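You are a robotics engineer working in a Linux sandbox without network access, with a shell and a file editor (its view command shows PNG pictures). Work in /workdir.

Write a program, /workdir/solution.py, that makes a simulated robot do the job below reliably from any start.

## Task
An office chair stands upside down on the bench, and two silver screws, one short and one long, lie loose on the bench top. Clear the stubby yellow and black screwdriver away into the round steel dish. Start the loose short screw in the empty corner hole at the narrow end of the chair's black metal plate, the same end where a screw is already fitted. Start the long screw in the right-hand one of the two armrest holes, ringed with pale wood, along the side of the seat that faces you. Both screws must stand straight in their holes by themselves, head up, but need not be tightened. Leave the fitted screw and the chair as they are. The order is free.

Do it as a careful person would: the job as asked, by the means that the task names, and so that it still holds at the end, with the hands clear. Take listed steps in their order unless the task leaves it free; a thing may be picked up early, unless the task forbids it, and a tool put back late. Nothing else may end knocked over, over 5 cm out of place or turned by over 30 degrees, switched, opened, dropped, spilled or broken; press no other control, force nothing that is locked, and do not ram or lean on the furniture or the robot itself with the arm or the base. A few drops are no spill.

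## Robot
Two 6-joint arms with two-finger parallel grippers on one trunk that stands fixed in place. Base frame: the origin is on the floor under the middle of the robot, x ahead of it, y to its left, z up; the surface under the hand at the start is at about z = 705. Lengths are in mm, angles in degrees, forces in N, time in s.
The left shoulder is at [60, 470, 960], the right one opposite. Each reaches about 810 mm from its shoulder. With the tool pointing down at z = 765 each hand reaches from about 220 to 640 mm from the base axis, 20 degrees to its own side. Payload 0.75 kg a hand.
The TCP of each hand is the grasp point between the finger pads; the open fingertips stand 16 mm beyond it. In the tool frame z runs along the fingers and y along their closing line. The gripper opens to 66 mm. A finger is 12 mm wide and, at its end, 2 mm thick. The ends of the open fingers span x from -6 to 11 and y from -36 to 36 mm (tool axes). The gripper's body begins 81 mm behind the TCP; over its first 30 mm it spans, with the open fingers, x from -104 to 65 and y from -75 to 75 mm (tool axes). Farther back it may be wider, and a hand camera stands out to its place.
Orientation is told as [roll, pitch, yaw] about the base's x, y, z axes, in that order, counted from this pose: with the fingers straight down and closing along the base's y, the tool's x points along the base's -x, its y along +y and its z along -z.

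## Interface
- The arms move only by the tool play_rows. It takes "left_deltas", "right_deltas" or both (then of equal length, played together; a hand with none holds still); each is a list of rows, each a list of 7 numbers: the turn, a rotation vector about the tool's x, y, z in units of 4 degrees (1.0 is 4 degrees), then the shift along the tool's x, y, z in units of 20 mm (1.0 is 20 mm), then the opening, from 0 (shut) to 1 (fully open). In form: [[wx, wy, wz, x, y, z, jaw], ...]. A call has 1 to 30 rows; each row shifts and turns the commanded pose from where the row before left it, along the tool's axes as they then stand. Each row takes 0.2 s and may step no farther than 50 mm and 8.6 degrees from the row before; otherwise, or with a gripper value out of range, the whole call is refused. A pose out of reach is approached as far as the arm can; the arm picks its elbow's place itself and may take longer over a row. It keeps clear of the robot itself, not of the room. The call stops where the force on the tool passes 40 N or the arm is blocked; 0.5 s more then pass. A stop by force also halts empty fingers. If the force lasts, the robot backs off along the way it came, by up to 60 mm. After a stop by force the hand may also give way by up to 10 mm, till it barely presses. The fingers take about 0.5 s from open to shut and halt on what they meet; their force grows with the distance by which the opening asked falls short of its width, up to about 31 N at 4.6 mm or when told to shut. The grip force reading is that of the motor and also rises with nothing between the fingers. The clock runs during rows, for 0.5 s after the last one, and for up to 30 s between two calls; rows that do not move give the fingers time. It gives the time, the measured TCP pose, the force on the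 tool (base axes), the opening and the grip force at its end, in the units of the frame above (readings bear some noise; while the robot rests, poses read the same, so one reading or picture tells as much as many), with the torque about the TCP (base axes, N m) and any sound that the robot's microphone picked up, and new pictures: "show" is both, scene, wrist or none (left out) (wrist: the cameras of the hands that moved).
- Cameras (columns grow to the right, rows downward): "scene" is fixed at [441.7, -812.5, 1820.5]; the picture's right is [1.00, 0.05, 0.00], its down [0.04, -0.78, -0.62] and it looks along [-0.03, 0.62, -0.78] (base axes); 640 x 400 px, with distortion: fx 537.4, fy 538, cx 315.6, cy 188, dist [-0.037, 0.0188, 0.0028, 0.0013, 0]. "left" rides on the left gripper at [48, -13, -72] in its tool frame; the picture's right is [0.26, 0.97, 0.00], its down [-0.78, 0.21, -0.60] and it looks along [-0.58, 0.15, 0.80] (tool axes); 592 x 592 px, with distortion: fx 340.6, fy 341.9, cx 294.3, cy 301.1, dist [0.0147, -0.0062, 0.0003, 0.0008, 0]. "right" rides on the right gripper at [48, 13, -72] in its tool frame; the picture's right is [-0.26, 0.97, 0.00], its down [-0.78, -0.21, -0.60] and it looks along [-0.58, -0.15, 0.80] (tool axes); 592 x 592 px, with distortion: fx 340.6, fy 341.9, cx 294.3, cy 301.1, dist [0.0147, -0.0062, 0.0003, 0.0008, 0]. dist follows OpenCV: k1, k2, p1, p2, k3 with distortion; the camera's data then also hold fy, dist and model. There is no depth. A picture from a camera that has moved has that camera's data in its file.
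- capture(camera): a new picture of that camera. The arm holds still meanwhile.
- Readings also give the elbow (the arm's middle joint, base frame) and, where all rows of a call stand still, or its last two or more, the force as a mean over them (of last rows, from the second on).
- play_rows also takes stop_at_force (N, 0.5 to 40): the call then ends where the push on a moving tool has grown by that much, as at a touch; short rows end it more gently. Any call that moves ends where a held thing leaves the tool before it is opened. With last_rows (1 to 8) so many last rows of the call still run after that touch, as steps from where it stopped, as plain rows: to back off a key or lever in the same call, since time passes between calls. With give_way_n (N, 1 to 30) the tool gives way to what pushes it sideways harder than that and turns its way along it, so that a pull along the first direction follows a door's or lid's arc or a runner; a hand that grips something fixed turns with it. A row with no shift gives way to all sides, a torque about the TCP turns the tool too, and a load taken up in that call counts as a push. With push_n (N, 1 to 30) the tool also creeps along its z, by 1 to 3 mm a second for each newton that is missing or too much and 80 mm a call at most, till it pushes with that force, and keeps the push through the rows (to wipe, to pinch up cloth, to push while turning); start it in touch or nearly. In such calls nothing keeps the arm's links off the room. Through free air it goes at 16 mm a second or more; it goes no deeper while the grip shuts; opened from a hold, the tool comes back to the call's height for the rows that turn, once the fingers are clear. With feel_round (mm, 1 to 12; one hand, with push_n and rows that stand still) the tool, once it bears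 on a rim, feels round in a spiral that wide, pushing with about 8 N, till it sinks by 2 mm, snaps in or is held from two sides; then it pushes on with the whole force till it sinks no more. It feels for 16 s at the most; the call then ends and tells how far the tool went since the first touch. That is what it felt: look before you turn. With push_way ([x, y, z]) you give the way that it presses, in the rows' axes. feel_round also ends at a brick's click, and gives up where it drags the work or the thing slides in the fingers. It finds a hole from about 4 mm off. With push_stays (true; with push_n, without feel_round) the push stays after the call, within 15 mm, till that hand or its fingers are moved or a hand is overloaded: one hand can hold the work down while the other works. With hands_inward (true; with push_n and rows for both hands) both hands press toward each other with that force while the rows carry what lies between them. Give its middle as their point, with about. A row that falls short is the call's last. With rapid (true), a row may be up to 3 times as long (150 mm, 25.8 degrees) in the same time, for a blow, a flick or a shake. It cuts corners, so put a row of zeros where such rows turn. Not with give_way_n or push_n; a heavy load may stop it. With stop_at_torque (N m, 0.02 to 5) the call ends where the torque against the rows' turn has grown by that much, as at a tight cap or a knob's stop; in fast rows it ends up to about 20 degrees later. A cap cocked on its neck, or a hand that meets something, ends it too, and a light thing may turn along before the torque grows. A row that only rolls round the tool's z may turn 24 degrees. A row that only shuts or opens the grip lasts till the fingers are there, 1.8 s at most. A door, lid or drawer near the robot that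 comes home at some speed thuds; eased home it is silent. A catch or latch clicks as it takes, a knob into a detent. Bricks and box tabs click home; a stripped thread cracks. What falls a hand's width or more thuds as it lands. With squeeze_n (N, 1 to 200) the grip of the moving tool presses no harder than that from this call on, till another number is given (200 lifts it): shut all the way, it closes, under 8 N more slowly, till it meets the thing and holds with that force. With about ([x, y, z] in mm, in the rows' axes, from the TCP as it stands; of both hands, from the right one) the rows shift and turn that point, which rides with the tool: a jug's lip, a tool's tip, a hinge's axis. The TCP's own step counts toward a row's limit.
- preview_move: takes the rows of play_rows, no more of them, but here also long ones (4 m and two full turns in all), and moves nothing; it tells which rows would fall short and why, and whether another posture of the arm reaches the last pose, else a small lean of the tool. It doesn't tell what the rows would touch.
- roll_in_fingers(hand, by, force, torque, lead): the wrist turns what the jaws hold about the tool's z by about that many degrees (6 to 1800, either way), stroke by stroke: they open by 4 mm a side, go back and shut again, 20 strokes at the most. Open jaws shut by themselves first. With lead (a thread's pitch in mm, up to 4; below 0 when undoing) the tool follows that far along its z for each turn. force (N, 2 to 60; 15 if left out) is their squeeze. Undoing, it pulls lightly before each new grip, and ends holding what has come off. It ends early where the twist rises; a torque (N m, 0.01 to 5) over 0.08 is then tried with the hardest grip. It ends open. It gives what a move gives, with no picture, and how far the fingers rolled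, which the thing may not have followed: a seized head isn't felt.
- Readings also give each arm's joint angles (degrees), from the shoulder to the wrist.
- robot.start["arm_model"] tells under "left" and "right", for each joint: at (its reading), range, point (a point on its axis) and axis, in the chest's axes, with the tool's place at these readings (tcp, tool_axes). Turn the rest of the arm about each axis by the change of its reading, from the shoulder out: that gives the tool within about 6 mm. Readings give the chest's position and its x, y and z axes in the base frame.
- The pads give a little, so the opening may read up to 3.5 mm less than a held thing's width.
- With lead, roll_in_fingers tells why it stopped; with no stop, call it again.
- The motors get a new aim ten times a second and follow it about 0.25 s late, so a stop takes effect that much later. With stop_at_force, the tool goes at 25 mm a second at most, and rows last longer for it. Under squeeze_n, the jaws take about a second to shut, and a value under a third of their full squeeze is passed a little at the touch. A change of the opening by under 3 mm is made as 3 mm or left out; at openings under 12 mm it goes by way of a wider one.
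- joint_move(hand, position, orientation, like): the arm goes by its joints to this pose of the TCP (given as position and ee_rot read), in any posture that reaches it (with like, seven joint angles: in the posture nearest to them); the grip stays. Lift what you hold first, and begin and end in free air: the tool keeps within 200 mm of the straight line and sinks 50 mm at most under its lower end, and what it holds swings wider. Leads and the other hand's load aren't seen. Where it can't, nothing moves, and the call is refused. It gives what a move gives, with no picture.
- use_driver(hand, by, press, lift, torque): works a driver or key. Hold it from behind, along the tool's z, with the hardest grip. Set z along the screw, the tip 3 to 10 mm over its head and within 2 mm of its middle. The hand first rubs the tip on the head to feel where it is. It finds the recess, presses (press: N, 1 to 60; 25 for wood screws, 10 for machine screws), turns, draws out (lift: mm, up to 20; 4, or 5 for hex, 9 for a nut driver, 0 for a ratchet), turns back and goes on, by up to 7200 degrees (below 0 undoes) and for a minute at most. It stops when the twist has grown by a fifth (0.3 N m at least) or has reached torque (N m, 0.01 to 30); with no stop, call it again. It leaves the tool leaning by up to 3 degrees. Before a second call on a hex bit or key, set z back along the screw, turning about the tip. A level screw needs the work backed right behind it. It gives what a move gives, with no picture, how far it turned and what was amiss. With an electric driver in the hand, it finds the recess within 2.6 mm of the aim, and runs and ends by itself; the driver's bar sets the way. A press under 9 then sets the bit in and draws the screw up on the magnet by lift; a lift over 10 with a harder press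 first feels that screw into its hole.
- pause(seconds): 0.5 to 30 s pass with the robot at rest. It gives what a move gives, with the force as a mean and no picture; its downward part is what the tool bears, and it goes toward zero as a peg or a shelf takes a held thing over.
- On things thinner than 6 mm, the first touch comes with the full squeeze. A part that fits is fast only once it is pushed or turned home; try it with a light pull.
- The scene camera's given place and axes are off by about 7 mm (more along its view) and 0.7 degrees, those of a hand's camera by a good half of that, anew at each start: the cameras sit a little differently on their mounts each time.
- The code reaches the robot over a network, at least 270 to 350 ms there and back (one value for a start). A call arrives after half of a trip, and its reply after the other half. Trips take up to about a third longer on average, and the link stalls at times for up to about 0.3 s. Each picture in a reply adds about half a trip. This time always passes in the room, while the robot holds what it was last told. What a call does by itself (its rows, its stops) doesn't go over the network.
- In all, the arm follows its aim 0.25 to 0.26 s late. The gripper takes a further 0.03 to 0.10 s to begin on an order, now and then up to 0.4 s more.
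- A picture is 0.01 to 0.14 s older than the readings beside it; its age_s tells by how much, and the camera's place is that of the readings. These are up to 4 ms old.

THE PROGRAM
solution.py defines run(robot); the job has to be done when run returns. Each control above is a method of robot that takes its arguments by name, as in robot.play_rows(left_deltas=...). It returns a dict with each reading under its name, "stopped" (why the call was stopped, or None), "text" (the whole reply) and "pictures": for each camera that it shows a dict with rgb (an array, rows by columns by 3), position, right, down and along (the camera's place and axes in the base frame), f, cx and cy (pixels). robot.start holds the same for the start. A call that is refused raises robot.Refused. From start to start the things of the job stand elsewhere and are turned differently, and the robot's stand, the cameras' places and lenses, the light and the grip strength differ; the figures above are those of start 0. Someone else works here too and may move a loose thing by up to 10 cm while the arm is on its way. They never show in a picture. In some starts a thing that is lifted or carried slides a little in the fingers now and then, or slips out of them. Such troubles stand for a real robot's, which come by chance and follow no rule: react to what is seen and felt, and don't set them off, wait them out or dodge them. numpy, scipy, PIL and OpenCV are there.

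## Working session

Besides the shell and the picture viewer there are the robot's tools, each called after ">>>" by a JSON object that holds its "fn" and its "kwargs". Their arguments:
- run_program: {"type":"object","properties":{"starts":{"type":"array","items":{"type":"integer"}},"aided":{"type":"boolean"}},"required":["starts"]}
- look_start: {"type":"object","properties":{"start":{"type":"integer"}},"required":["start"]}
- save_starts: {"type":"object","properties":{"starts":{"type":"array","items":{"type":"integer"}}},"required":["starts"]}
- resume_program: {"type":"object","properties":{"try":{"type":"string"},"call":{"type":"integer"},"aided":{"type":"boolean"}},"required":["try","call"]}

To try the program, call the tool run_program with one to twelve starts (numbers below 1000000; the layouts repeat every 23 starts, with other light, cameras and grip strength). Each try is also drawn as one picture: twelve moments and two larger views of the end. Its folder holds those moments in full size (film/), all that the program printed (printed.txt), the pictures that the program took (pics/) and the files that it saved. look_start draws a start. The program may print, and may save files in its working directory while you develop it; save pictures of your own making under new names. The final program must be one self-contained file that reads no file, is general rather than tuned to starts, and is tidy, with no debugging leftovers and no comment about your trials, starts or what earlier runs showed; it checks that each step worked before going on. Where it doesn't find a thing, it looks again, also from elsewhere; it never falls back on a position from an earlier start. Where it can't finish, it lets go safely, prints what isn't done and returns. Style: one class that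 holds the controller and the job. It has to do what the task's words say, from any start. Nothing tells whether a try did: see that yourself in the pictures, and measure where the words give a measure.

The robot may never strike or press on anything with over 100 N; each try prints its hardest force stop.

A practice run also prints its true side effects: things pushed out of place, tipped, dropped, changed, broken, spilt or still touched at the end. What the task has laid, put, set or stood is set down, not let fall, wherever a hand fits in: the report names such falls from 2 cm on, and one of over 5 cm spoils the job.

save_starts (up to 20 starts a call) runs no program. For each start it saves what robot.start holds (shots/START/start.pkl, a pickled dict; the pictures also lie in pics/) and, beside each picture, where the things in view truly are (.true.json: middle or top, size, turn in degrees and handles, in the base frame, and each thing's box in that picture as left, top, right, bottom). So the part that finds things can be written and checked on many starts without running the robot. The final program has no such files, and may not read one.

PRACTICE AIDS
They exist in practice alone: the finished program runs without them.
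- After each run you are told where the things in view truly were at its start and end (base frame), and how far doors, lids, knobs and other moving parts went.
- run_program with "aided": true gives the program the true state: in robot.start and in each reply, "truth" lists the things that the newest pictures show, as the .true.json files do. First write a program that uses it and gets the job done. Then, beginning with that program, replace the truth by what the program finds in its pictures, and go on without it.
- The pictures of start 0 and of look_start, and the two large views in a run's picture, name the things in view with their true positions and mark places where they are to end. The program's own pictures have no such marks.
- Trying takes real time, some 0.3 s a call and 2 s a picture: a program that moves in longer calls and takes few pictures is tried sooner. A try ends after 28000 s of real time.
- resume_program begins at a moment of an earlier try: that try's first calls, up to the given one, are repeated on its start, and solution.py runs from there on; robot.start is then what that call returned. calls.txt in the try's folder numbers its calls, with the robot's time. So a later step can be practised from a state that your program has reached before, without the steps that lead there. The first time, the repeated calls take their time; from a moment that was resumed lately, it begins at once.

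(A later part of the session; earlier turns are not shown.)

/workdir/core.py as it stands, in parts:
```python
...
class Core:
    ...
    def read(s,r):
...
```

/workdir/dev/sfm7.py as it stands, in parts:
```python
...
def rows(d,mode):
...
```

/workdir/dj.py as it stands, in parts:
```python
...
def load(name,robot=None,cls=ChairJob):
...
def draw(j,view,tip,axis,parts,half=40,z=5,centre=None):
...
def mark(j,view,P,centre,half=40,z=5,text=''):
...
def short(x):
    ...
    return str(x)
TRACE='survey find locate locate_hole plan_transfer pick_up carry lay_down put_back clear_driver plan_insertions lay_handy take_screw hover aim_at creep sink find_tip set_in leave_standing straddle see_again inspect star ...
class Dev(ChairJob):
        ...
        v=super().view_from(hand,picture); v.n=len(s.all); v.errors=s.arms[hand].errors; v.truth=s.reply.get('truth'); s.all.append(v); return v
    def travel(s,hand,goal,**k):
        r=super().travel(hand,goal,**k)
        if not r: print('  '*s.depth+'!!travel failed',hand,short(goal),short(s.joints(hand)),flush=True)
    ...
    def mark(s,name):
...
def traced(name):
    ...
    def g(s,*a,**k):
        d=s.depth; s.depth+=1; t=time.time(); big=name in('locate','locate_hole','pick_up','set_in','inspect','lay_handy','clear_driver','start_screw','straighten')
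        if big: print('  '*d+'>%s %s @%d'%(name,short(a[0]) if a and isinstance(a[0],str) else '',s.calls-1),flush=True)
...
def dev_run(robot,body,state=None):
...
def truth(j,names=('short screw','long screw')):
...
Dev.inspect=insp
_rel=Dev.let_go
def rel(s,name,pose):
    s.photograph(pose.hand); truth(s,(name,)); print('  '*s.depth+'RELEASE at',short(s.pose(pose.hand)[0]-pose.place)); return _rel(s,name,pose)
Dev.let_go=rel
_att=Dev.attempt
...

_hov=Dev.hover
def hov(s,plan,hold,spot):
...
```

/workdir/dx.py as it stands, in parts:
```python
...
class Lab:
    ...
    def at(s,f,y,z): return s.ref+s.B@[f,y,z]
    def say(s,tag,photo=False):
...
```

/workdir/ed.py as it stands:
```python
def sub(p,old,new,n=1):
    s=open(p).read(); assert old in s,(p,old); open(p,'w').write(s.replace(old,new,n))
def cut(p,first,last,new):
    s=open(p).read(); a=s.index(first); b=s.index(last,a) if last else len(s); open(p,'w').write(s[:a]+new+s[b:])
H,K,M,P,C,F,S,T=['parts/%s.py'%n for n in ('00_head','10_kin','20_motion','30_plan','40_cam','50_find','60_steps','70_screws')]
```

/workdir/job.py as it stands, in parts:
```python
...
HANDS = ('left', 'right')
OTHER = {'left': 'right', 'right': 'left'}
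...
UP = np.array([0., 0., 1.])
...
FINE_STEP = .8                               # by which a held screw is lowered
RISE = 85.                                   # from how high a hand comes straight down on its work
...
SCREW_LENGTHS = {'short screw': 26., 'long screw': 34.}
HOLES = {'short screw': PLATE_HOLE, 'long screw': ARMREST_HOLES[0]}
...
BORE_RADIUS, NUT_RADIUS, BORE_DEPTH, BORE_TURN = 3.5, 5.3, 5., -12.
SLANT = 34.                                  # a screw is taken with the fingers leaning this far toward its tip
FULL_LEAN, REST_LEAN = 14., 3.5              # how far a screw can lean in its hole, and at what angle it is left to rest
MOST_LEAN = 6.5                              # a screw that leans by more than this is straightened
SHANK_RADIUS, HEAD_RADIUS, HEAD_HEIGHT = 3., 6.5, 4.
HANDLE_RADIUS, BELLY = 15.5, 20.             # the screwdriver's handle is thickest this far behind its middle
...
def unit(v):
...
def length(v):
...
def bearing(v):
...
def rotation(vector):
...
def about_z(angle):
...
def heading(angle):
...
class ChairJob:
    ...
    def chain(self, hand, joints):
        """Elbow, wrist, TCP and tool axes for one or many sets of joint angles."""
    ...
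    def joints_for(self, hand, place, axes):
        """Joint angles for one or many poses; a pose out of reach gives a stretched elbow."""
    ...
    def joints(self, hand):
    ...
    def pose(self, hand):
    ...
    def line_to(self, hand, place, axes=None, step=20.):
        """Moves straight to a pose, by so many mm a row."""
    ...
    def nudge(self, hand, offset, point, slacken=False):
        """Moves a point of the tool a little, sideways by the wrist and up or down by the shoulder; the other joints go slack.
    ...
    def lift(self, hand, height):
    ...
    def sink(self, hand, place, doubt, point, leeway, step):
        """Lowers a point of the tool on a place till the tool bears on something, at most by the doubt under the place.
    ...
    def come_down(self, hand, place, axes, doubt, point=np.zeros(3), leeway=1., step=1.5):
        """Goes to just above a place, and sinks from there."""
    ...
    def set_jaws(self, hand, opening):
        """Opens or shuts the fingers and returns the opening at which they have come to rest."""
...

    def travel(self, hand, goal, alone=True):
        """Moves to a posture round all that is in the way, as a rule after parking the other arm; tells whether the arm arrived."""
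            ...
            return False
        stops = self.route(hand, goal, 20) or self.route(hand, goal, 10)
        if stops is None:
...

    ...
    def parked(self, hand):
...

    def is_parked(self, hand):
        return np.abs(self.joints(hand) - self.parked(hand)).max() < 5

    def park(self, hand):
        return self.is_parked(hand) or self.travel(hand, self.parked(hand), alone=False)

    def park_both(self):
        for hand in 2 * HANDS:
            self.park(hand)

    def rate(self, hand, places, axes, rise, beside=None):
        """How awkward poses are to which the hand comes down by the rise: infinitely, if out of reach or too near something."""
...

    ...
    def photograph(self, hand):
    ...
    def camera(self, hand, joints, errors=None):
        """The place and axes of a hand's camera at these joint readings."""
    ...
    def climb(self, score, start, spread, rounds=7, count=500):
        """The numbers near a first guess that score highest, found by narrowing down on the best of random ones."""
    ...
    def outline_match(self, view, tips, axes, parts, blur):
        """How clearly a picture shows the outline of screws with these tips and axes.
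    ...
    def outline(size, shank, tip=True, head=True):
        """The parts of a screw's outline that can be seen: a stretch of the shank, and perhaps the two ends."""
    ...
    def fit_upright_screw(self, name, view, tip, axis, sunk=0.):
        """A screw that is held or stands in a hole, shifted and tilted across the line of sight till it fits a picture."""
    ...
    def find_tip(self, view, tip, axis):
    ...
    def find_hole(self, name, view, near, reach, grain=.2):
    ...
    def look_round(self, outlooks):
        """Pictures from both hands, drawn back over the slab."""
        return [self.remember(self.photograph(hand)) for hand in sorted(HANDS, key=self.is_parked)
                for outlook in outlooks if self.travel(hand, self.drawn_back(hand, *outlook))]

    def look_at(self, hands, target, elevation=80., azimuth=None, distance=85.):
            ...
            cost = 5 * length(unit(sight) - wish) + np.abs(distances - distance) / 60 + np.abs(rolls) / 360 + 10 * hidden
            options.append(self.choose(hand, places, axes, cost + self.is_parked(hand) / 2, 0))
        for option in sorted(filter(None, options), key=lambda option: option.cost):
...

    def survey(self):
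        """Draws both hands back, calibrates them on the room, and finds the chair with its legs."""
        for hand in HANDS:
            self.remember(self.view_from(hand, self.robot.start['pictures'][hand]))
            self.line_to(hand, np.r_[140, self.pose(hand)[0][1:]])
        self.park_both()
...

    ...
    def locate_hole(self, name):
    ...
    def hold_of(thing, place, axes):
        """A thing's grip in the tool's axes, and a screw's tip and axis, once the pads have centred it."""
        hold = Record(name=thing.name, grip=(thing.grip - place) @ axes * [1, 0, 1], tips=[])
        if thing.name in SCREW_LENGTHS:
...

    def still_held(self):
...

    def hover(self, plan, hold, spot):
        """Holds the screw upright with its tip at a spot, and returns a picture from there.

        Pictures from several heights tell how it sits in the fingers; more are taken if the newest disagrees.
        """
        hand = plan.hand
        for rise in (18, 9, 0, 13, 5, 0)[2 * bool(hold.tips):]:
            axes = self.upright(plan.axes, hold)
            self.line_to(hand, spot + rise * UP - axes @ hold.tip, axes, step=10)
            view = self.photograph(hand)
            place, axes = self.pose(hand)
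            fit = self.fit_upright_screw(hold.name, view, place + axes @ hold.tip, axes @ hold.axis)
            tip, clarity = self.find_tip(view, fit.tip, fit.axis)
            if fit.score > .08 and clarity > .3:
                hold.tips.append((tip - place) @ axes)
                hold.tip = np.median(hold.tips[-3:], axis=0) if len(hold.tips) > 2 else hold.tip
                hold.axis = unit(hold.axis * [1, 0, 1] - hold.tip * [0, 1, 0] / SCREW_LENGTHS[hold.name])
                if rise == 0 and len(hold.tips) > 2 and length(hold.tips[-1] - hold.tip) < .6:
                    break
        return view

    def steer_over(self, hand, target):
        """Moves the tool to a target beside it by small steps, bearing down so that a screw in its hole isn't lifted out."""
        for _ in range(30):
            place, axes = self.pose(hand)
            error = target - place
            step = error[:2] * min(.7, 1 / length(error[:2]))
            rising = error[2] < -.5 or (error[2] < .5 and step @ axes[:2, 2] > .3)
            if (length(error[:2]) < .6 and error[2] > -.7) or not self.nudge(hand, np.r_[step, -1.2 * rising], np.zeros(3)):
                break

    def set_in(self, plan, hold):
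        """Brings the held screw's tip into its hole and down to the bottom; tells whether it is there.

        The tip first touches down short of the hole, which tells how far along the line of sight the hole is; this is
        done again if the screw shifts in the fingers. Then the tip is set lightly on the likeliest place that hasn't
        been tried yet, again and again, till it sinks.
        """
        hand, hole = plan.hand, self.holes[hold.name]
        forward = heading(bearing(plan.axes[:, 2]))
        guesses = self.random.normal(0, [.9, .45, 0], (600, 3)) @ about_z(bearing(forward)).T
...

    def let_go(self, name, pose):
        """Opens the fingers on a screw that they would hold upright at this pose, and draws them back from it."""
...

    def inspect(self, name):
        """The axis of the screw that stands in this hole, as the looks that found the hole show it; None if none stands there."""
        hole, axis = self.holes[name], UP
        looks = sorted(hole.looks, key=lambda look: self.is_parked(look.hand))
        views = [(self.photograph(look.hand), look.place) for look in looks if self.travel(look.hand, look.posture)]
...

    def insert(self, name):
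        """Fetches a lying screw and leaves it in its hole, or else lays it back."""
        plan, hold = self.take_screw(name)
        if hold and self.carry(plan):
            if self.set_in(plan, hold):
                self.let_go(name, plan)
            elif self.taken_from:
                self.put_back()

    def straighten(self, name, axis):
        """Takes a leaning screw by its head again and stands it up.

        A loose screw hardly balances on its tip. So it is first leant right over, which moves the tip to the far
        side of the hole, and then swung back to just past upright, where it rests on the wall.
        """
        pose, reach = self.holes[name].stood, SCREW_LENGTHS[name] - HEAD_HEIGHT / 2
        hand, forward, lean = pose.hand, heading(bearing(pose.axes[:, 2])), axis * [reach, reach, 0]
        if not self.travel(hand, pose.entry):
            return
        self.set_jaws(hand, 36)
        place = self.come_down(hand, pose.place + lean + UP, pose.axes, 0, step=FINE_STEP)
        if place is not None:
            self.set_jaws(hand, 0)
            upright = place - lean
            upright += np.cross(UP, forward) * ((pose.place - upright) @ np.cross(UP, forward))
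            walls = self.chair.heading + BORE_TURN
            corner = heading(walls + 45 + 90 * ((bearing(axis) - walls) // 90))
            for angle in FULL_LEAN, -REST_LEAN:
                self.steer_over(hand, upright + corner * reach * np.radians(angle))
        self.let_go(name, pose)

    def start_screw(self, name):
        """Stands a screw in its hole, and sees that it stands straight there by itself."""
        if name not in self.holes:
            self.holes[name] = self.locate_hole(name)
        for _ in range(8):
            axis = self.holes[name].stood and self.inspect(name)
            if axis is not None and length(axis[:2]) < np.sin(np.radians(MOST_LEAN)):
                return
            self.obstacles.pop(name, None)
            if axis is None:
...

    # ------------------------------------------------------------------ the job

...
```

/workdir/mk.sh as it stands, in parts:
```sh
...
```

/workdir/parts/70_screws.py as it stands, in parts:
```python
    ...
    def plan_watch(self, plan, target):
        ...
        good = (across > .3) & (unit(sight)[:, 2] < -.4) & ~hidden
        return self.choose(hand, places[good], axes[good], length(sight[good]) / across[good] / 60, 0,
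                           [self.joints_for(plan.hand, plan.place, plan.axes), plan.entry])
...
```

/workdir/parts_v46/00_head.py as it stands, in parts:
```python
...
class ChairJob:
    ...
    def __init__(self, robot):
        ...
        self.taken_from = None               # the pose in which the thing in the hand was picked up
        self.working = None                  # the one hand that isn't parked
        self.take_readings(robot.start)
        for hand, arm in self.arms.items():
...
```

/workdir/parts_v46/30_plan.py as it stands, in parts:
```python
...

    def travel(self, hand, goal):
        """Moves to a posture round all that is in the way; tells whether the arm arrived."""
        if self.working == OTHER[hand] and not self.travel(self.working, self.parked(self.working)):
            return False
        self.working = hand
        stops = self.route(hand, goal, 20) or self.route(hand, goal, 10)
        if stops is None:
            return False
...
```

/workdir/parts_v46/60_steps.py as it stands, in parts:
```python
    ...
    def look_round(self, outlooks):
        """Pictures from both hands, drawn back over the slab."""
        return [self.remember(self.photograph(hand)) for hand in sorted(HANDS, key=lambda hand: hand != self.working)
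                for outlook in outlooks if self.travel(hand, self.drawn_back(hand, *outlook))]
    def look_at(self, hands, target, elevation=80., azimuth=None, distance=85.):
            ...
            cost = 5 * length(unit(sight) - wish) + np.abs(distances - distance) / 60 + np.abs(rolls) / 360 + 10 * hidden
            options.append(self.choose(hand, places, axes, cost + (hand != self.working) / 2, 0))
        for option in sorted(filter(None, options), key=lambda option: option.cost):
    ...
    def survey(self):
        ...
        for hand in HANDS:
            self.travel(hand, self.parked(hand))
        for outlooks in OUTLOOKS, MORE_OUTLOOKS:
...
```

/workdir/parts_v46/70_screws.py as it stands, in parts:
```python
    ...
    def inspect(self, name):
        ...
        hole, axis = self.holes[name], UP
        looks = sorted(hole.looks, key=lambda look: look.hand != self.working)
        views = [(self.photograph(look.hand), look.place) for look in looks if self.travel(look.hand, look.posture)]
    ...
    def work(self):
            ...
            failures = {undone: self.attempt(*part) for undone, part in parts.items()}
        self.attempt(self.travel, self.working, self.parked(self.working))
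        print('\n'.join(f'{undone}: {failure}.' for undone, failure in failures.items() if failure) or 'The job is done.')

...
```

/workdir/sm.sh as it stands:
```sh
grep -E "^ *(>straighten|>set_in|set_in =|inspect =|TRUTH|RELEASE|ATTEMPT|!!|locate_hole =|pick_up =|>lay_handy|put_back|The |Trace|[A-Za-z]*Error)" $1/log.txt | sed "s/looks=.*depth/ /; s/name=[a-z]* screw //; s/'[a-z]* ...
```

```bash
cd /workdir && sed -i 's|length(sight\[good\]) / across\[good\] / 60, 0,|length(sight[good]) / across[good] / 15, 0,|' parts/70_screws.py && sh mk.sh && python3 t42.py | cut -c1-100; for s in 14 3 4; do echo == $s; grep -n "HOLD\|>set_in\|locate_hole =\|^MARK" runs/046_start$s/log.txt | cut -c1-130 | sed 's/looks=.*//' | head -12; done
```

```text
3 short screw left az -12 cost 2.0 j3 58 j5 30 watch cost 17.28 dist 209 el 30 da 91 [33.5,49.8,65.,
3 long screw right az 12 cost 1.0 j3 92 j5 30 watch cost 14.96 dist 188 el 33 da -84 [35.8,46.2,67.9
3 long screw left az -74 cost 1.6 j3 59 j5 29 watch cost 14.66 dist 190 el 29 da 99 [63.,30.5,106.7,
1 short screw left az -64 cost 1.2 j3 68 j5 30 watch cost 16.00 dist 209 el 29 da 84 [55.2,45.5,65.8
1 long screw left az -26 cost 0.9 j3 66 j5 32 watch cost 15.06 dist 190 el 27 da 102 [25.5,24.2,109.
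1 long screw right az 76 cost 1.0 j3 100 j5 31 watch cost 13.93 dist 188 el 25 da -85 [69.8,38.8,90.
2 short screw left az -18 cost 2.2 j3 56 j5 30 watch cost 16.20 dist 209 el 28 da 78 [32.2,39.1,77.9
2 short screw right az 42 cost 3.2 j3 51 j5 21 watch cost 14.97 dist 169 el 32 da -88 [30.5,42.9,76.
2 long screw right az 70 cost 1.0 j3 109 j5 30 watch cost 14.15 dist 188 el 26 da -79 [71.4,46.9,73.
2 long screw left az -36 cost 2.5 j3 51 j5 29 watch cost 14.97 dist 190 el 27 da 104 [21.,18.5,119.7
9 short screw right az 22 cost 1.9 j3 64 j5 24 watch cost 15.28 dist 188 el 33 da -78 [31.7,46.7,66.
9 short screw left az -44 cost 3.3 j3 49 j5 22 watch cost 15.56 dist 190 el 27 da 104 [28.7,37.5,84.
9 long screw right az 10 cost 1.0 j3 119 j5 30 watch cost 15.76 dist 207 el 29 da -86 [48.9,45.3,66.
4 short screw left az -56 cost 1.3 j3 77 j5 30 watch cost 20.68 dist 229 el 27 da 84 [53.4,59.7,43.1
4 long screw right az 22 cost 0.9 j3 68 j5 30 watch cost 14.84 dist 188 el 27 da -106 [25.4,37.1,85.
4 long screw left az -74 cost 1.0 j3 83 j5 30 watch cost 14.14 dist 190 el 26 da 83 [62.4,36.2,95.2,
14 short screw right az -52 cost 6.6 j3 47 j5 81 watch cost 34.60 dist 247 el 31 da -40 [36.6,59.1,5
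14 long screw right az 24 cost 0.6 j3 137 j5 30 watch cost 14.92 dist 188 el 27 da -107 [54.3,46.7,6
14 long screw left az -64 cost 3.4 j3 46 j5 22 watch cost 16.01 dist 209 el 26 da 83 [56.3,-0.9,160.
== 14
6:MARK c36 call 36
40:MARK c89 call 89
50:  locate_hole = {place=[582.4,-189.8,794.] 
148:    >set_in  @296
156:      HOLD [19.6,-2.1,26.9] [-0.74,0.08,-0.67] true tilt 5 c [17.3,2.,20.]
163:      HOLD [19.6,-2.1,26.9] [-0.74,0.08,-0.67] true tilt 1 c [17.7,0.7,19.7]
169:      HOLD [19.5,-2.,26.8] [-0.74,0.08,-0.67] true tilt 1 c [17.1,1.2,20.2]
175:      HOLD [19.4,-1.4,26.8] [-0.74,0.06,-0.67] true tilt 0 c [16.9,1.6,19.9]
196:MARK c425 call 425
202:  locate_hole = {place=[387.3,-197.3,790.9] 
253:    >set_in  @540
267:      HOLD [26.5,0.,32.1] [-0.76,0.,-0.65] true tilt 3 c [17.2,1.3,24.3]
== 3
6:MARK c35 call 35
40:MARK c115 call 115
46:  locate_hole = {place=[639.2,82.1,783.1] 
107:    >set_in  @243
115:      HOLD [20.3,-0.9,28.1] [-0.73,0.03,-0.68] true tilt 1 c [5.2,0.8,19.]
122:      HOLD [20.3,-0.9,28.1] [-0.73,0.03,-0.68] true tilt 2 c [5.3,0.4,18.8]
129:      HOLD [20.3,-0.9,28.1] [-0.73,0.03,-0.68] true tilt 2 c [4.3,0.4,18.7]
136:      HOLD [20.3,-0.9,28.1] [-0.73,0.03,-0.68] true tilt 2 c [5.2,0.2,19.4]
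142:      HOLD [20.2,-0.9,28.] [-0.73,0.04,-0.68] true tilt 2 c [4.3,0.4,19.3]
148:      HOLD [20.2,-0.9,28.] [-0.73,0.04,-0.68] true tilt 3 c [4.4,0.4,20.]
154:      HOLD [20.1,-0.9,27.9] [-0.73,0.03,-0.68] true tilt 5 c [4.3,-0.2,19.1]
160:      HOLD [19.9,-0.9,27.7] [-0.73,0.03,-0.68] true tilt 4 c [4.5,0.3,19.6]
== 4
6:MARK c35 call 35
40:MARK c116 call 116
46:  locate_hole = {place=[637.9,190.3,783.2] 
83:    >set_in  @172
91:      HOLD [20.7,1.,27.9] [-0.74,-0.04,-0.67] true tilt 3 c [6.,-10.2,17.6]
98:      HOLD [20.7,1.,27.9] [-0.74,-0.04,-0.67] true tilt 2 c [6.9,-10.7,18.]
315:    >set_in  @874
329:      HOLD [21.2,0.5,28.5] [-0.73,-0.02,-0.68] true tilt 1 c [6.7,-10.9,18.7]
336:      HOLD [21.2,0.5,28.5] [-0.73,-0.02,-0.68] true tilt 1 c [7.4,-11.3,18.1]
342:      HOLD [21.2,0.5,28.5] [-0.73,-0.02,-0.68] true tilt 1 c [6.6,-10.8,18.4]
348:      HOLD [21.2,0.5,28.5] [-0.73,-0.02,-0.68] true tilt 0 c [7.,-10.1,18.5]
354:      HOLD [21.2,0.5,28.5] [-0.73,-0.02,-0.68] true tilt 3 c [7.1,-10.7,18.8]
```

```bash
cd /workdir && for s in 14 3 4 9 2; do echo == $s; grep -n "hover =\|find_hole" runs/046_start$s/log.txt | cut -c1-150 | sed 's/way=.*place/place/' | grep -A1 "hover =" | head -2; done; sed -n 253,270p runs/046_start14/log.txt | cut -c1-150 | grep "hover\|HOLD\|find_hole"
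cat > x_watch.py <<'E'
from dx import *
def watch_test(j,h,name,tip,axis,ref,call):
    j.steps=[]; j.all=[]; j.calls=call+1
    L=Lab(j,h,name,tip,axis,ref); R=j.pose(h)[1]; w=OTHER[h]
    j.line_to(h,L.at(0,0,40)-R@L.hold.tip,R); j.line_to(h,L.at(0,0,30)-R@L.hold.tip,R)
    p=L.at(0,0,-6)-R@L.hold.tip; plan=Record(hand=h,place=p,axes=R,entry=j.joints_for(h,p+RISE*UP,R))
    watch=j.plan_watch(plan,L.at(0,0,10)); print('watch',short(watch))
    print('travel',j.travel(w,watch.entry,alone=False)); data=[]
    for f,y,z,pitch,roll in [(0,0,30,0,0),(0,0,14,0,0),(0,0,8,0,0),(-4,0,8,0,0),(4,2,8,0,0),(0,-3,8,6,0),(0,0,8,-5,4),(0,0,5,0,0)]:
        A=rotation(L.B[:,1]*pitch+L.B[:,0]*roll)@R
        j.line_to(h,L.at(f,y,z+6)-A@L.hold.tip,A,step=10); j.line_to(h,L.at(f,y,z+3)-A@L.hold.tip,A,step=10)
        a=j.photograph(h); b=j.photograph(w); data.append((a,b,j.pose(h))); L.say('pic'); truth(j,(name,))
    j.data=data; j.lab=(h,name,L.hold,L.ref)
E
cat > solution.py <<'E'
import sys,glob; sys.path.insert(0,'/workdir')
from x_watch import *
def run(robot): dev_run(robot,lambda j: watch_test(j,'left','short screw',[19.8,-1.4,27.3],[-.74,.05,-.67],[589.8,74.2,789.4],179),state='/workdir/runs/046_start1/at_c105.pkl')
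E
```

```text
== 14
155:      hover = <view right 49> @302 10s
157:      find_hole[<view right 49>] = {place=[582.,-190.,794.] score=0.70} @303 0s
== 3
114:      hover = <view left 38> @249 11s
116:      find_hole[<view left 38>] = {place=[638.,82.3,783.1] score=0.76} @250 0s
== 4
90:      hover = <view left 35> @178 9s
92:      find_hole[<view left 35>] = {place=[638.7,190.5,783.2] score=0.73} @179 0s
== 9
79:      hover = <view left 34> @188 19s
81:      find_hole[<view left 34>] = {place=[590.8,-25.6,784.6] score=0.81} @189 0s
== 2
73:      hover = <view left 31> @124 10s
75:      find_hole[<view left 31>] = None @125 0s
      hover = <view right 75> @552 20s
      HOLD [26.5,0.,32.1] [-0.76,0.,-0.65] true tilt 3 c [17.2,1.3,24.3]
```

>>> {"fn": "resume_program", "kwargs": {"try": "046_start1", "call": 179, "aided": true}}

```text
start 1: the program ran to its end; ended at 397 s after 36 calls; force stops 0; side effects: screw short is still touched; picture: runs/053_start1/film.png
truly, at the start (base frame, mm): stubby screwdriver middle [465.0, -56.0, 801.0], turned -17.0 degrees; screw dish middle [264.0, -156.0, 718.0], turned -110.0 degrees; short screw middle [314.0, 169.0, 710.0], turned 0.0 degrees; near left plate hole top [591.0, 80.0, 780.0], turned -102.0 degrees; long screw middle [285.0, 86.0, 710.0], turned -90.0 degrees; near right armrest hole top [460.0, -65.0, 780.0], turned -102.0 degrees; castor middle [349.0, -2.0, 1167.0], turned -102.0 degrees; castor socket middle [518.0, -296.0, 1135.0], turned to 0.0 degrees (shut 0.0, open 360.0); gas lift middle [650.0, -27.0, 1061.0], slid to -0.0 (shut -100.0, open 0.0); five-star base middle [650.0, -27.0, 1120.0], turned to -0.0 degrees (shut 0.0, open 360.0); tension knob middle [650.0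, -101.0, 852.0], turned to 360.0 degrees (shut 0.0, open 1440.0)
truly, at the end (base frame, mm): stubby screwdriver middle [254.0, -155.0, 726.0], turned -148.0 degrees; screw dish middle [264.0, -156.0, 718.0], turned -110.0 degrees; short screw middle [591.0, 79.0, 810.0], turned 99.0 degrees; near left plate hole top [591.0, 80.0, 780.0], turned -102.0 degrees; long screw middle [285.0, 86.0, 710.0], turned -90.0 degrees; near right armrest hole top [460.0, -65.0, 780.0], turned -102.0 degrees; red screwdriver middle [644.0, 143.0, 800.0], turned 174.0 degrees; short screw middle [709.0, 80.0, 779.0], turned -82.0 degrees; tilt housing middle [650.0, -34.0, 840.0], turned to -0.0 degrees (shut 0.0, open 12.0); tilt mechanism middle [650.0, -21.0, 803.0], turned -90.0 degrees; chair seat middle [668.0, -13.0, 745.0], turned -102.0 degrees; height lever middle [747.0, -2.0, 845.0], turned to -0.0 degrees (shut 0.0, open 12.0); tension knob middle [650.0, -101.0, 852.0], turned to 360.0 degrees (shut 0.0, open 1440.0); gas lift middle [650.0, -27.0, 1061.0], slid to -0.0 (shut -100.0, open 0.0); five-star base middle [650.0, -27.0, 1120.0], turned to -0.0 degrees (shut 0.0, open 360.0); castor middle [349.0, -2.0, 1167.0], turned -102.0 degrees
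truly, parts that move: castor socket turns from 0 (shut) to 360 (open) degrees: 0 at the start, 0 to 0 on the way, 0 at the end; gas lift slides from -100 (shut) to 0 (open) mm: -0 at the start, -0 to -0 on the way, -0 at the end; five-star base turns from 0 (shut) to 360 (open) degrees: -0 at the start, -0 to -0 on the way, -0 at the end; tension knob turns from 0 (shut) to 1440 (open) degrees: 360 at the start, 360 to 360 on the way, 360 at the end; tilt housing turns from 0 (shut) to 12 (open) degrees: -0 at the start, -0 to -0 on the way, -0 at the end; height lever turns from 0 (shut) to 12 (open) degrees: -0 at the start, -0 to -0 on the way, -0 at the end
69 s
```

```bash
cd /workdir && cut -c1-170 runs/053_start1/log.txt | sed 's/dq.*//' ; cat > t43.py <<'E'
from dj import *
import sys
j=load(sys.argv[1]+'/state.pkl'); h,name,hold,ref=j.lab; rows=[]
for a,b,(p,R) in j.data:
    tip=p+R@hold.tip
    rows.append(np.vstack([mark(j,a,np.array([tip,ref]),ref+12*UP,60,2),mark(j,b,np.array([tip,ref]),ref+12*UP,40,3)]))
cv2.imwrite('v.png',np.vstack([np.hstack(rows[:4]),np.hstack(rows[4:8])]))
cv2.imwrite('v2.png',j.data[2][1].rgb[...,::-1])
E
python3 t43.py runs/053_start1
```

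```text
watch {hand=right place=[520.5,30.9,873.] cost=16.53 entry=[51.6,47.3,64.9,-35.,25.8,90.7]}
travel True
pic @187 [0.6,-0.4,32.4] 
TRUTH [('short screw', [592.0, 79.0, 833.0], 3)]
pic @191 [0.4,1.2,17.7] 
TRUTH [('short screw', [593.0, 80.0, 818.0], 3)]
pic @195 [-0.4,0.3,10.3] 
TRUTH [('short screw', [592.0, 80.0, 811.0], 3)]
pic @199 [-4.,0.3,13.4] 
TRUTH [('short screw', [590.0, 83.0, 814.0], 3)]
pic @203 [5.,3.4,10.9] 
TRUTH [('short screw', [597.0, 77.0, 811.0], 3)]
pic @207 [-0.4,-2.7,11.2] 
TRUTH [('short screw', [590.0, 78.0, 812.0], 3)]
pic @211 [-0.2,0.5,10.2] 
TRUTH [('short screw', [591.0, 81.0, 811.0], 9)]
pic @215 [0.9,-0.8,9.5] 
TRUTH [('short screw', [591.0, 79.0, 810.0], 3)]
```

View /workdir/v.png

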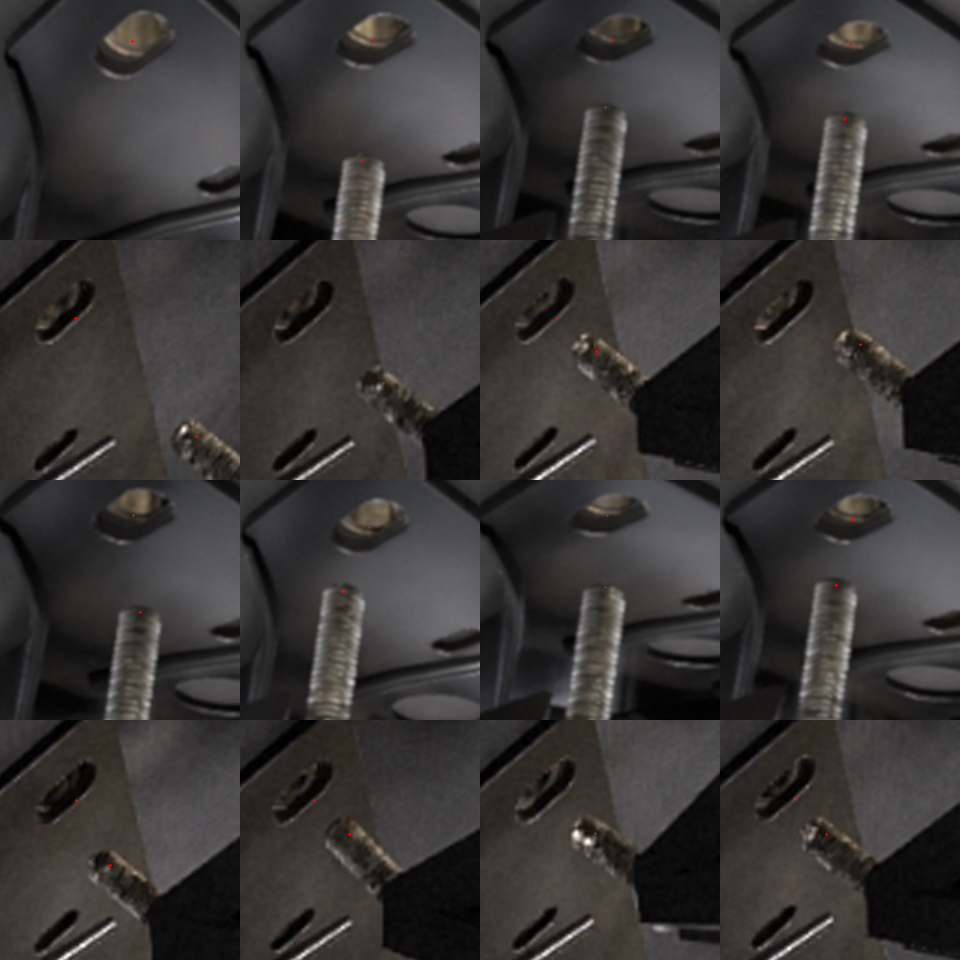

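View /workdir/v2.png

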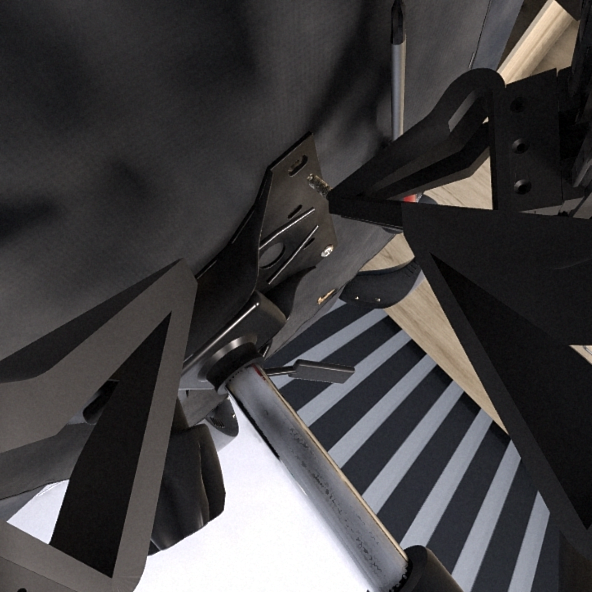

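```bash
cd /workdir && cat > t44.py <<'E'
from dj import *
import sys
j=load(sys.argv[1]+'/state.pkl'); h,name,hold,ref=j.lab; rows=[]; size=SCREW_LENGTHS[name]
def fit(view,tip,axis,parts,spread):
    middle=tip+axis*6; across=unit(np.cross(axis,middle-j.camera(view.hand,view.joints)[0]))
    def moved(g):
        axes=unit(axis+np.tan(np.radians(g[...,2:]))*across); return middle+g[...,:2]@[across,axis]-axes*6,axes
    r=j.climb(lambda g:j.outline_match(view,*moved(g),parts,.8),np.zeros(3),spread,4,1000)
    f=j.climb(lambda g:j.outline_match(view,*moved(g),parts,0),r,[.5,.7,2],5,300)
    return f,moved(f),j.outline_match(view,*moved(f[None]),parts,0)[0],across
for a,b,(p,R) in j.data:
    tip=p+R@hold.tip; axis=R@hold.axis
    sa=j.find_hole(name,a,ref,10); sb=j.find_hole(name,b,ref,15)
    if not sb: print('no hole'); continue
    parts=j.outline(size,(1.5,size-15),head=False)
    f,(t,ax),sc,ac=fit(b,sb.place+tip-ref,axis,parts,[2,2,5])
    print('own hole',short(sa.place-ref),'%.2f'%sa.score,'w hole across %.2f'%((sb.place-ref)@ac),short(sb.place-ref),'%.2f'%sb.score,'fit',short(f),'%.2f'%sc)
    rows.append(draw(j,b,t,ax,parts,24,5,t+ax*3))
cv2.imwrite('v.png',np.vstack([np.hstack(rows[:4]),np.hstack(rows[4:8])]))
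E
python3 t44.py runs/053_start1
```

```text
own hole [0.6,-0.6,0.] 0.69 w hole across -0.01 [-3.4,-1.,0.] 0.78 fit [-0.85,-0.48,1.08] 0.21
own hole [0.,0.2,0.] 0.55 w hole across -0.27 [-3.8,-1.4,0.] 0.82 fit [-1.4,2.5,-6.1] 0.17
own hole [0.2,0.4,0.] 0.67 w hole across -0.15 [-4.2,-1.4,0.] 0.83 fit [-0.64,-0.5,0.38] 0.20
own hole [0.2,0.4,0.] 0.71 w hole across 0.02 [-3.8,-1.2,0.] 0.77 fit [-0.8,-0.6,4.] 0.20
own hole [0.2,-0.4,0.] 0.63 w hole across -0.22 [-3.6,-1.2,0.] 0.87 fit [0.3,0.3,8.5] 0.22
own hole [-0.2,0.2,0.] 0.71 w hole across -0.28 [-4.,-1.2,0.] 0.83 fit [0.4,3.7,-7.3] 0.17
own hole [0.2,0.4,0.] 0.66 w hole across 0.29 [-3.8,-1.,0.] 0.80 fit [-1.4,0.2,-2.] 0.16
own hole [0.2,0.,0.] 0.63 w hole across 0.02 [-4.2,-1.2,0.] 0.82 fit [-0.7,2.4,5.1] 0.16
```

View /workdir/v.png

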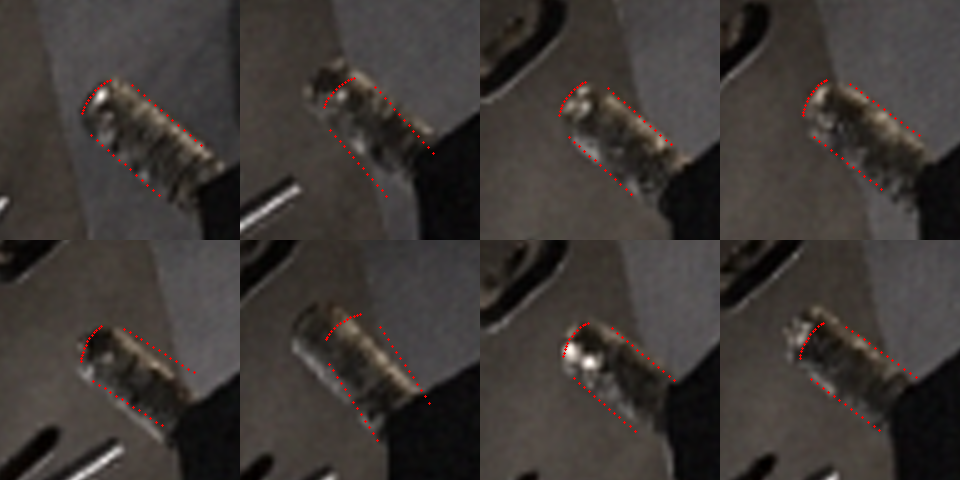

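```bash
cd /workdir && cat > t45.py <<'E'
from dj import *
rows=[]
def crop(j,v,tip,axis):
    p,R=j.chain(v.hand,v.joints+j.arms[v.hand].errors[:6])[2:]
    return draw(j,v,p+R@tip,R@unit(axis),j.outline(26,(1.5,19))[-3:],75,2)
j=load('runs/052_start1/state.pkl')
for k in (0,3,5,8,17,20): rows.append(crop(j,j.all[k],np.array([19.8,-1.4,27.3]),[-.74,.05,-.67]))
for st,n in (('14',49),('3',38),('4',35),('9',34),('2',31),('14',75)):
    j=load('runs/046_start%s/state.pkl'%st); rows.append(crop(j,j.all[n],np.array([19.8,-1.4,27.3]),[-.74,.05,-.67]))
cv2.imwrite('v.png',np.vstack([np.hstack(rows[i:i+4]) for i in (0,4,8)]))
E
python3 t45.py
```

```text
(no output)
```

View /workdir/v.png

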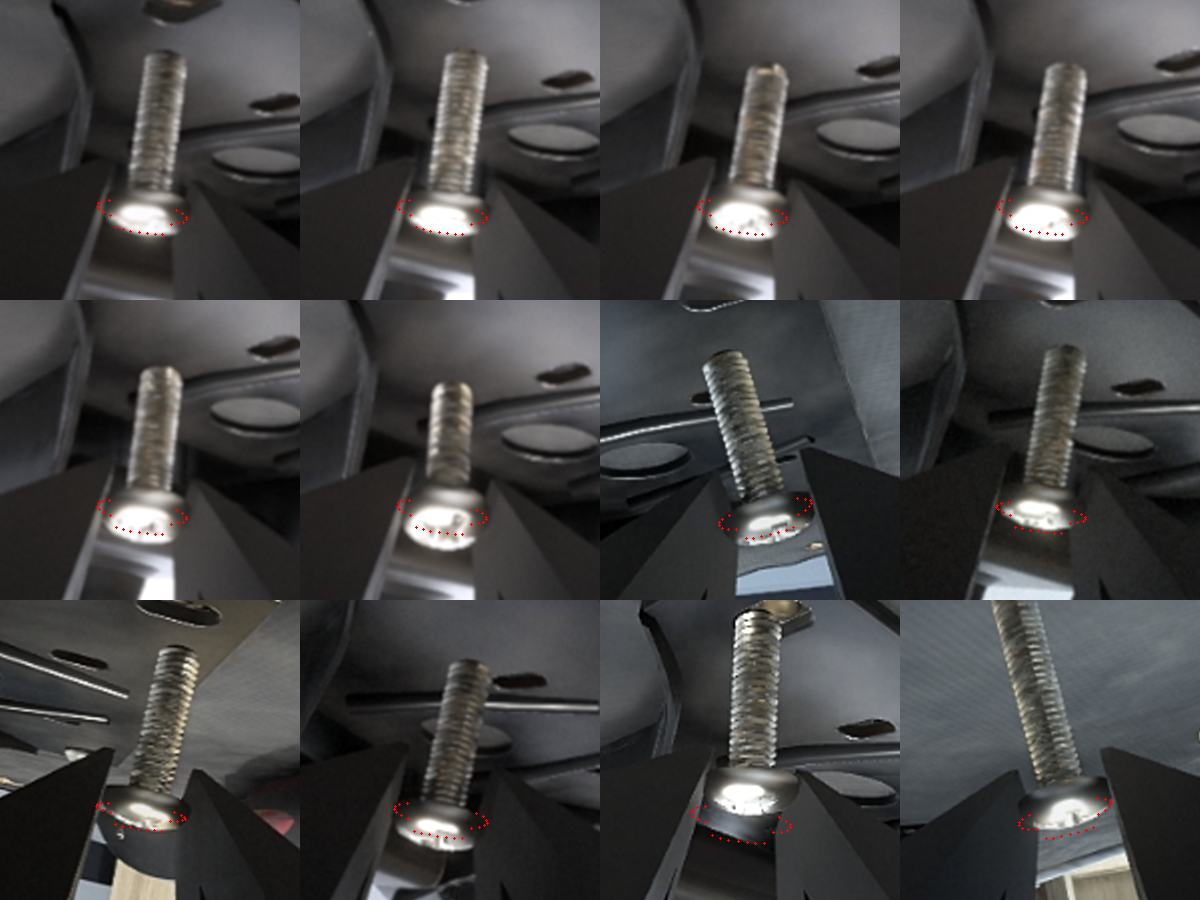

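```bash
cd /workdir && cp -r parts parts_watch && cp parts_v46/* parts/ && cat > e1.py <<'E'
from ed import *
cut(P,'    def travel(','        stops = self.route','''    def travel(self, hand, goal):
        """Parks the other arm and moves this one to a posture; tells whether it arrived."""
        return self.park(OTHER[hand]) and self.go_round(hand, goal)

    def go_round(self, hand, goal):
        """Moves to a posture round all that is in the way."""
''')
sub(P,'''    def rate(self''','''    def is_parked(self, hand):
        return np.abs(self.joints(hand) - self.parked(hand)).max() < 5

    def park(self, hand):
        return self.is_parked(hand) or self.go_round(hand, self.parked(hand))

    def rate(self''')
sub(H,"        self.working = None                  # the one hand that isn't parked\n","")
sub(S,"sorted(HANDS, key=lambda hand: hand != self.working)","sorted(HANDS, key=self.is_parked)")
sub(S,"cost + (hand != self.working) / 2","cost + self.is_parked(hand) / 2")
sub(S,"self.travel(hand, self.parked(hand))","self.park(hand)")
sub(T,"key=lambda look: look.hand != self.working","key=lambda look: self.is_parked(look.hand)")
cut(T,"    def hover(","    def let_go(",'''    def hover(self, plan, hold, spot):
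        """Brings the screw down upright till its tip is at a spot; returns a picture from there, or None if it isn't seen.

        The pictures on the way tell how it sits in the fingers. At first its angle is known from how it was taken,
        but not how far it stands out; later its head stays where it is, but each touch may swing it.
        """
        hand, reach, tips = plan.hand, SCREW_LENGTHS[hold.name] - HEAD_HEIGHT / 2, []
        for rise in 18, 9, 0, 14, 5, 0:
            axes = self.upright(plan.axes, hold)
            self.line_to(hand, spot + rise * UP - axes @ hold.tip, axes, step=10)
            view = self.photograph(hand)
            place, axes = self.pose(hand)
            fit = self.fit_upright_screw(hold.name, view, place + axes @ hold.tip, axes @ hold.axis)
            tip, clarity = self.find_tip(view, fit.tip, fit.axis)
            if fit.score > .08 and clarity > .3:
                tips.append((tip - place) @ axes)
            if rise == 0 and len(tips) > 2:
                break
        if len(tips) < 2:
            return None
        tip, eye = np.median(tips, axis=0), (self.camera(hand, view.joints)[0] - place) @ axes
        if not hold.measured:
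            hold.grip = (tip + hold.axis * reach) * [1, 0, 1]
        sight = unit(tip - eye)
        nearest = eye + sight * ((hold.grip - eye) @ sight)
        hold.tip = nearest + sight * np.sqrt(max(reach ** 2 - length(nearest - hold.grip) ** 2, 0))
        hold.axis, hold.measured = unit(hold.grip - hold.tip), True
        return view

    def set_in(self, plan, hold):
        """Brings the held screw's tip into its hole and down to the bottom; tells whether it is there.

        The tip first touches down short of the hole, which tells how far along the line of sight the hole is. Then it
        is set lightly on that place, and on places round it, till it sinks.
        """
        hand, hole = plan.hand, self.holes[hold.name]
        ways = about_z(bearing(plan.axes[:, 2]))
        first_axis, aims, gauged = hold.axis, list(AIMS), False
        for _ in range(len(AIMS) + 6):
            view = self.hover(plan, hold, hole.place + ways @ ([2, 0, 8] if gauged else [-5, 0, 14]))
            if not (self.still_held() and view and aims and hold.axis @ first_axis > np.cos(np.radians(MOST_SWING))):
                return False
            sight = self.find_hole(hold.name, view, hole.place, 10)
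            if not sight or (self.pose(hand)[1] @ hold.axis)[2] < np.cos(np.radians(REST_LEAN)):
                continue
            if gauged:
                hole.place = sight.place
                mouth = hole.place + ways @ [*aims.pop(0), -HOLES[hold.name][2]]
                tip = self.sink(hand, mouth, 2, hold.tip, .3, FINE_STEP)
                if tip is not None and tip[2] < mouth[2] - 1.7 and length((tip - mouth)[:2]) < 3:
                    return self.seat(hand, hold, mouth)
            else:
                tip = self.come_down(hand, sight.place + ways @ [-7, 0, 0], self.upright(plan.axes, hold), 6, hold.tip, 3., FINE_STEP)
                gauged = tip is not None and abs(tip[2] - sight.place[2]) < 7
                if gauged:
                    hole.place = sight.place + sight.way * (tip[2] - sight.place[2]) / sight.way[2]
            self.nudge(hand, 6 * UP, hold.tip)
        return False

    def seat(self, hand, hold, mouth):
        """Lowers a screw that has entered its hole to the bottom; tells whether it got there.

        A loose screw hardly balances on its tip, so it is drawn a little toward the robot, to rest on the hole's wall.
        """
        walls = self.chair.heading + BORE_TURN
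        corner = heading(walls + 45 + 90 * ((bearing(self.arms[hand].shoulder - mouth) - walls) // 90))
        bottom = mouth - BORE_DEPTH * UP + corner * SCREW_LENGTHS[hold.name] * np.radians(REST_LEAN)
        tip = self.sink(hand, bottom, .7, hold.tip, .5, FINE_STEP)
        return tip is not None and tip[2] < bottom[2] + 2

''')
cut(T,"    def let_go(","    def inspect(",'''    def let_go(self, name):
        """Opens the fingers on a screw that stands in its hole, and draws them back from it."""
        hand, hole = self.taken_from.hand, self.holes[name]
        place, axes = self.pose(hand)
        hole.stood = Record(place=place, axes=axes, taken_from=self.taken_from)
        self.set_jaws(hand, 20)
        self.set_jaws(hand, 36)
        self.line_to(hand, place - 20 * axes[:, 2] + 20 * UP, step=8)
        self.withdraw(hand)
        self.last_seen[name] = hole.place
        self.obstacles[name] = hole.place + (SCREW_LENGTHS[name] - hole.depth) * UP, 2 * HEAD_RADIUS

''')
cut(T,"    def insert(","    # ------------------------------------------------------------------ the job",'''    def insert(self, name):
        """Fetches a lying screw and leaves it in its hole, or else lays it back."""
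        plan, hold = self.take_screw(name)
        if hold and self.carry(plan):
            if self.set_in(plan, hold):
                self.let_go(name)
            elif self.taken_from:
                self.lift(plan.hand, RISE)
                self.put_back()

    def take_out(self, name, axis):
        """Takes a leaning screw by its head out of its hole, and lays it back where it had lain."""
        pose, hand = self.holes[name].stood, self.holes[name].stood.taken_from.hand
        if not self.travel(hand, self.joints_for(hand, pose.place + RISE * UP, pose.axes)):
            return
        self.set_jaws(hand, 36)
        lean = axis * [1, 1, 0] * (SCREW_LENGTHS[name] - HEAD_HEIGHT / 2)
        if self.come_down(hand, pose.place + lean + UP, pose.axes, 0, step=FINE_STEP) is None:
            self.withdraw(hand)
            return
        self.set_jaws(hand, 0)
        self.taken_from = pose.taken_from
        self.nudge(hand, 10 * UP, np.zeros(3))
        self.lift(hand, RISE - 10)
        if self.still_held():
            self.put_back()

    def start_screw(self, name):
        """Stands a screw in its hole, and sees that it stands straight there by itself."""
        if name not in self.holes:
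            self.holes[name] = self.locate_hole(name)
        for _ in range(12):
            axis = self.holes[name].stood and self.inspect(name)
            if axis is not None and length(axis[:2]) < np.sin(np.radians(MOST_LEAN)):
                return
            self.obstacles.pop(name, None)
            if axis is None:
                self.holes[name].stood = None
                self.insert(name)
            else:
                self.take_out(name, axis)
        raise RuntimeError('it would not stand straight in its hole')

''')
sub(T,"        self.attempt(self.travel, self.working, self.parked(self.working))\n","        for hand in HANDS:\n            self.attempt(self.park, hand)\n")
sub(S,"tips=[])","measured=False)")
sub(H,"FULL_LEAN, REST_LEAN = 14., 3.5              # how far a screw can lean in its hole, and at what angle it is left to rest\n",
"REST_LEAN = 3.5                              # at this angle a screw is left to rest on the wall of its hole\nMOST_SWING = 14.                             # a screw that has swung this far in the fingers is taken anew\n")
sub(H,"is straightened\n","""is started anew
# Where a screw's tip is tried, as offsets from the hole's seen middle: away from the camera, and sideways.
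AIMS = [(0, 0), (-.7, 0), (.7, 0), (0, .5), (0, -.5), (-1.4, 0), (1.4, 0), (-.7, -.5), (.7, .5), (-2, 0), (2, 0)]
""")
E
python3 e1.py && sh mk.sh && grep -n "working" job.py; python3 - <<'E'
s=open('/workdir/dj.py').read()
s=s.replace("def travel(s,hand,goal,**k):","def travel(s,hand,goal):").replace("super().travel(hand,goal,**k)","super().travel(hand,goal)")
a=s.index('_rel=Dev.let_go'); b=s.index('Dev.let_go=rel')
s=s[:a]+'''_rel=Dev.let_go
def rel(s,name):
    s.photograph(s.taken_from.hand); truth(s,(name,)); s.mark('c%d'%(s.calls-1)); return _rel(s,name)
'''+s[b:]
s=s.replace("straighten insert steer_over","take_out insert seat").replace("'start_screw','straighten')","'start_screw','take_out')")
s=s.replace("""_hov=Dev.hover""","""_si=Dev.set_in
def si(s,plan,hold):
    s.cur=(plan,hold); s.mark('c%d'%(s.calls-1)); return _si(s,plan,hold)
Dev.set_in=si
_hov=Dev.hover""")
open('/workdir/dj.py','w').write(s)
E
sed -i 's/>straighten/>take_out|seat =/; s/|RELEASE|/|/' sm.sh
cat > solution.py <<'E'
import sys; sys.path.insert(0,'/workdir')
from dj import *
def body(j):
    j.steps=[]; j.all=[]; j.calls=106; j.start_screw('short screw')
def run(robot): dev_run(robot,body,state='/workdir/runs/046_start1/at_c105.pkl')
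E
cat > full.py <<'E'
import sys; sys.path.insert(0,'/workdir')
from dj import *
def run(robot): dev_run(robot,lambda j: j.work())
E
python3 -c "import job"
```

```text
(no output)
```

```bash
cd /workdir && python3 - <<'E'
from ed import *
sub(T,"                self.holes[name].stood = None\n","")
E
sh mk.sh
```

```text
(no output)
```

>>> {"fn": "resume_program", "kwargs": {"try": "046_start1", "call": 105, "aided": true}}

```text
start 1: the program ran to its end; ended at 1044 s after 618 calls; force stops 0; side effects: none; picture: runs/054_start1/film.png
truly, at the start (base frame, mm): stubby screwdriver middle [465.0, -56.0, 801.0], turned -17.0 degrees; screw dish middle [264.0, -156.0, 718.0], turned -110.0 degrees; short screw middle [314.0, 169.0, 710.0], turned 0.0 degrees; near left plate hole top [591.0, 80.0, 780.0], turned -102.0 degrees; long screw middle [285.0, 86.0, 710.0], turned -90.0 degrees; near right armrest hole top [460.0, -65.0, 780.0], turned -102.0 degrees; castor middle [349.0, -2.0, 1167.0], turned -102.0 degrees; castor socket middle [518.0, -296.0, 1135.0], turned to 0.0 degrees (shut 0.0, open 360.0); gas lift middle [650.0, -27.0, 1061.0], slid to -0.0 (shut -100.0, open 0.0); five-star base middle [650.0, -27.0, 1120.0], turned to -0.0 degrees (shut 0.0, open 360.0); tension knob middle [650.0, -101.0, 852.0], turned to 360.0 degrees (shut 0.0, open 1440.0)
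truly, at the end (base frame, mm): stubby screwdriver middle [254.0, -155.0, 726.0], turned -148.0 degrees; screw dish middle [264.0, -156.0, 718.0], turned -110.0 degrees; short screw middle [591.0, 81.0, 793.0], turned 99.0 degrees; near left plate hole top [591.0, 80.0, 780.0], turned -102.0 degrees; long screw middle [285.0, 86.0, 710.0], turned -90.0 degrees; near right armrest hole top [460.0, -65.0, 780.0], turned -102.0 degrees; tilt housing middle [650.0, -34.0, 840.0], turned to -0.0 degrees (shut 0.0, open 12.0); tilt mechanism middle [650.0, -21.0, 803.0], turned -90.0 degrees; chair seat middle [668.0, -13.0, 745.0], turned -102.0 degrees; tension knob middle [650.0, -101.0, 852.0], turned to 360.0 degrees (shut 0.0, open 1440.0); short screw middle [709.0, 80.0, 779.0], turned -82.0 degrees; red screwdriver middle [644.0, 143.0, 800.0], turned 174.0 degrees; height lever middle [747.0, -2.0, 845.0], turned to -0.0 degrees (shut 0.0, open 12.0); gas lift middle [650.0, -27.0, 1061.0], slid to -0.1 (shut -100.0, open 0.0); five-star base middle [650.0, -27.0, 1120.0], turned to -0.0 degrees (shut 0.0, open 360.0); castor middle [349.0, -2.0, 1167.0], turned -102.0 degrees
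truly, parts that move: castor socket turns from 0 (shut) to 360 (open) degrees: 0 at the start, 0 to 0 on the way, 0 at the end; gas lift slides from -100 (shut) to 0 (open) mm: -0 at the start, -0.1 to -0 on the way, -0.1 at the end; five-star base turns from 0 (shut) to 360 (open) degrees: -0 at the start, -0 to -0 on the way, -0 at the end; tension knob turns from 0 (shut) to 1440 (open) degrees: 360 at the start, 360 to 360 on the way, 360 at the end; tilt housing turns from 0 (shut) to 12 (open) degrees: -0 at the start, -0 to -0 on the way, -0 at the end; height lever turns from 0 (shut) to 12 (open) degrees: -0 at the start, -0 to -0 on the way, -0 at the end
1091 s
```

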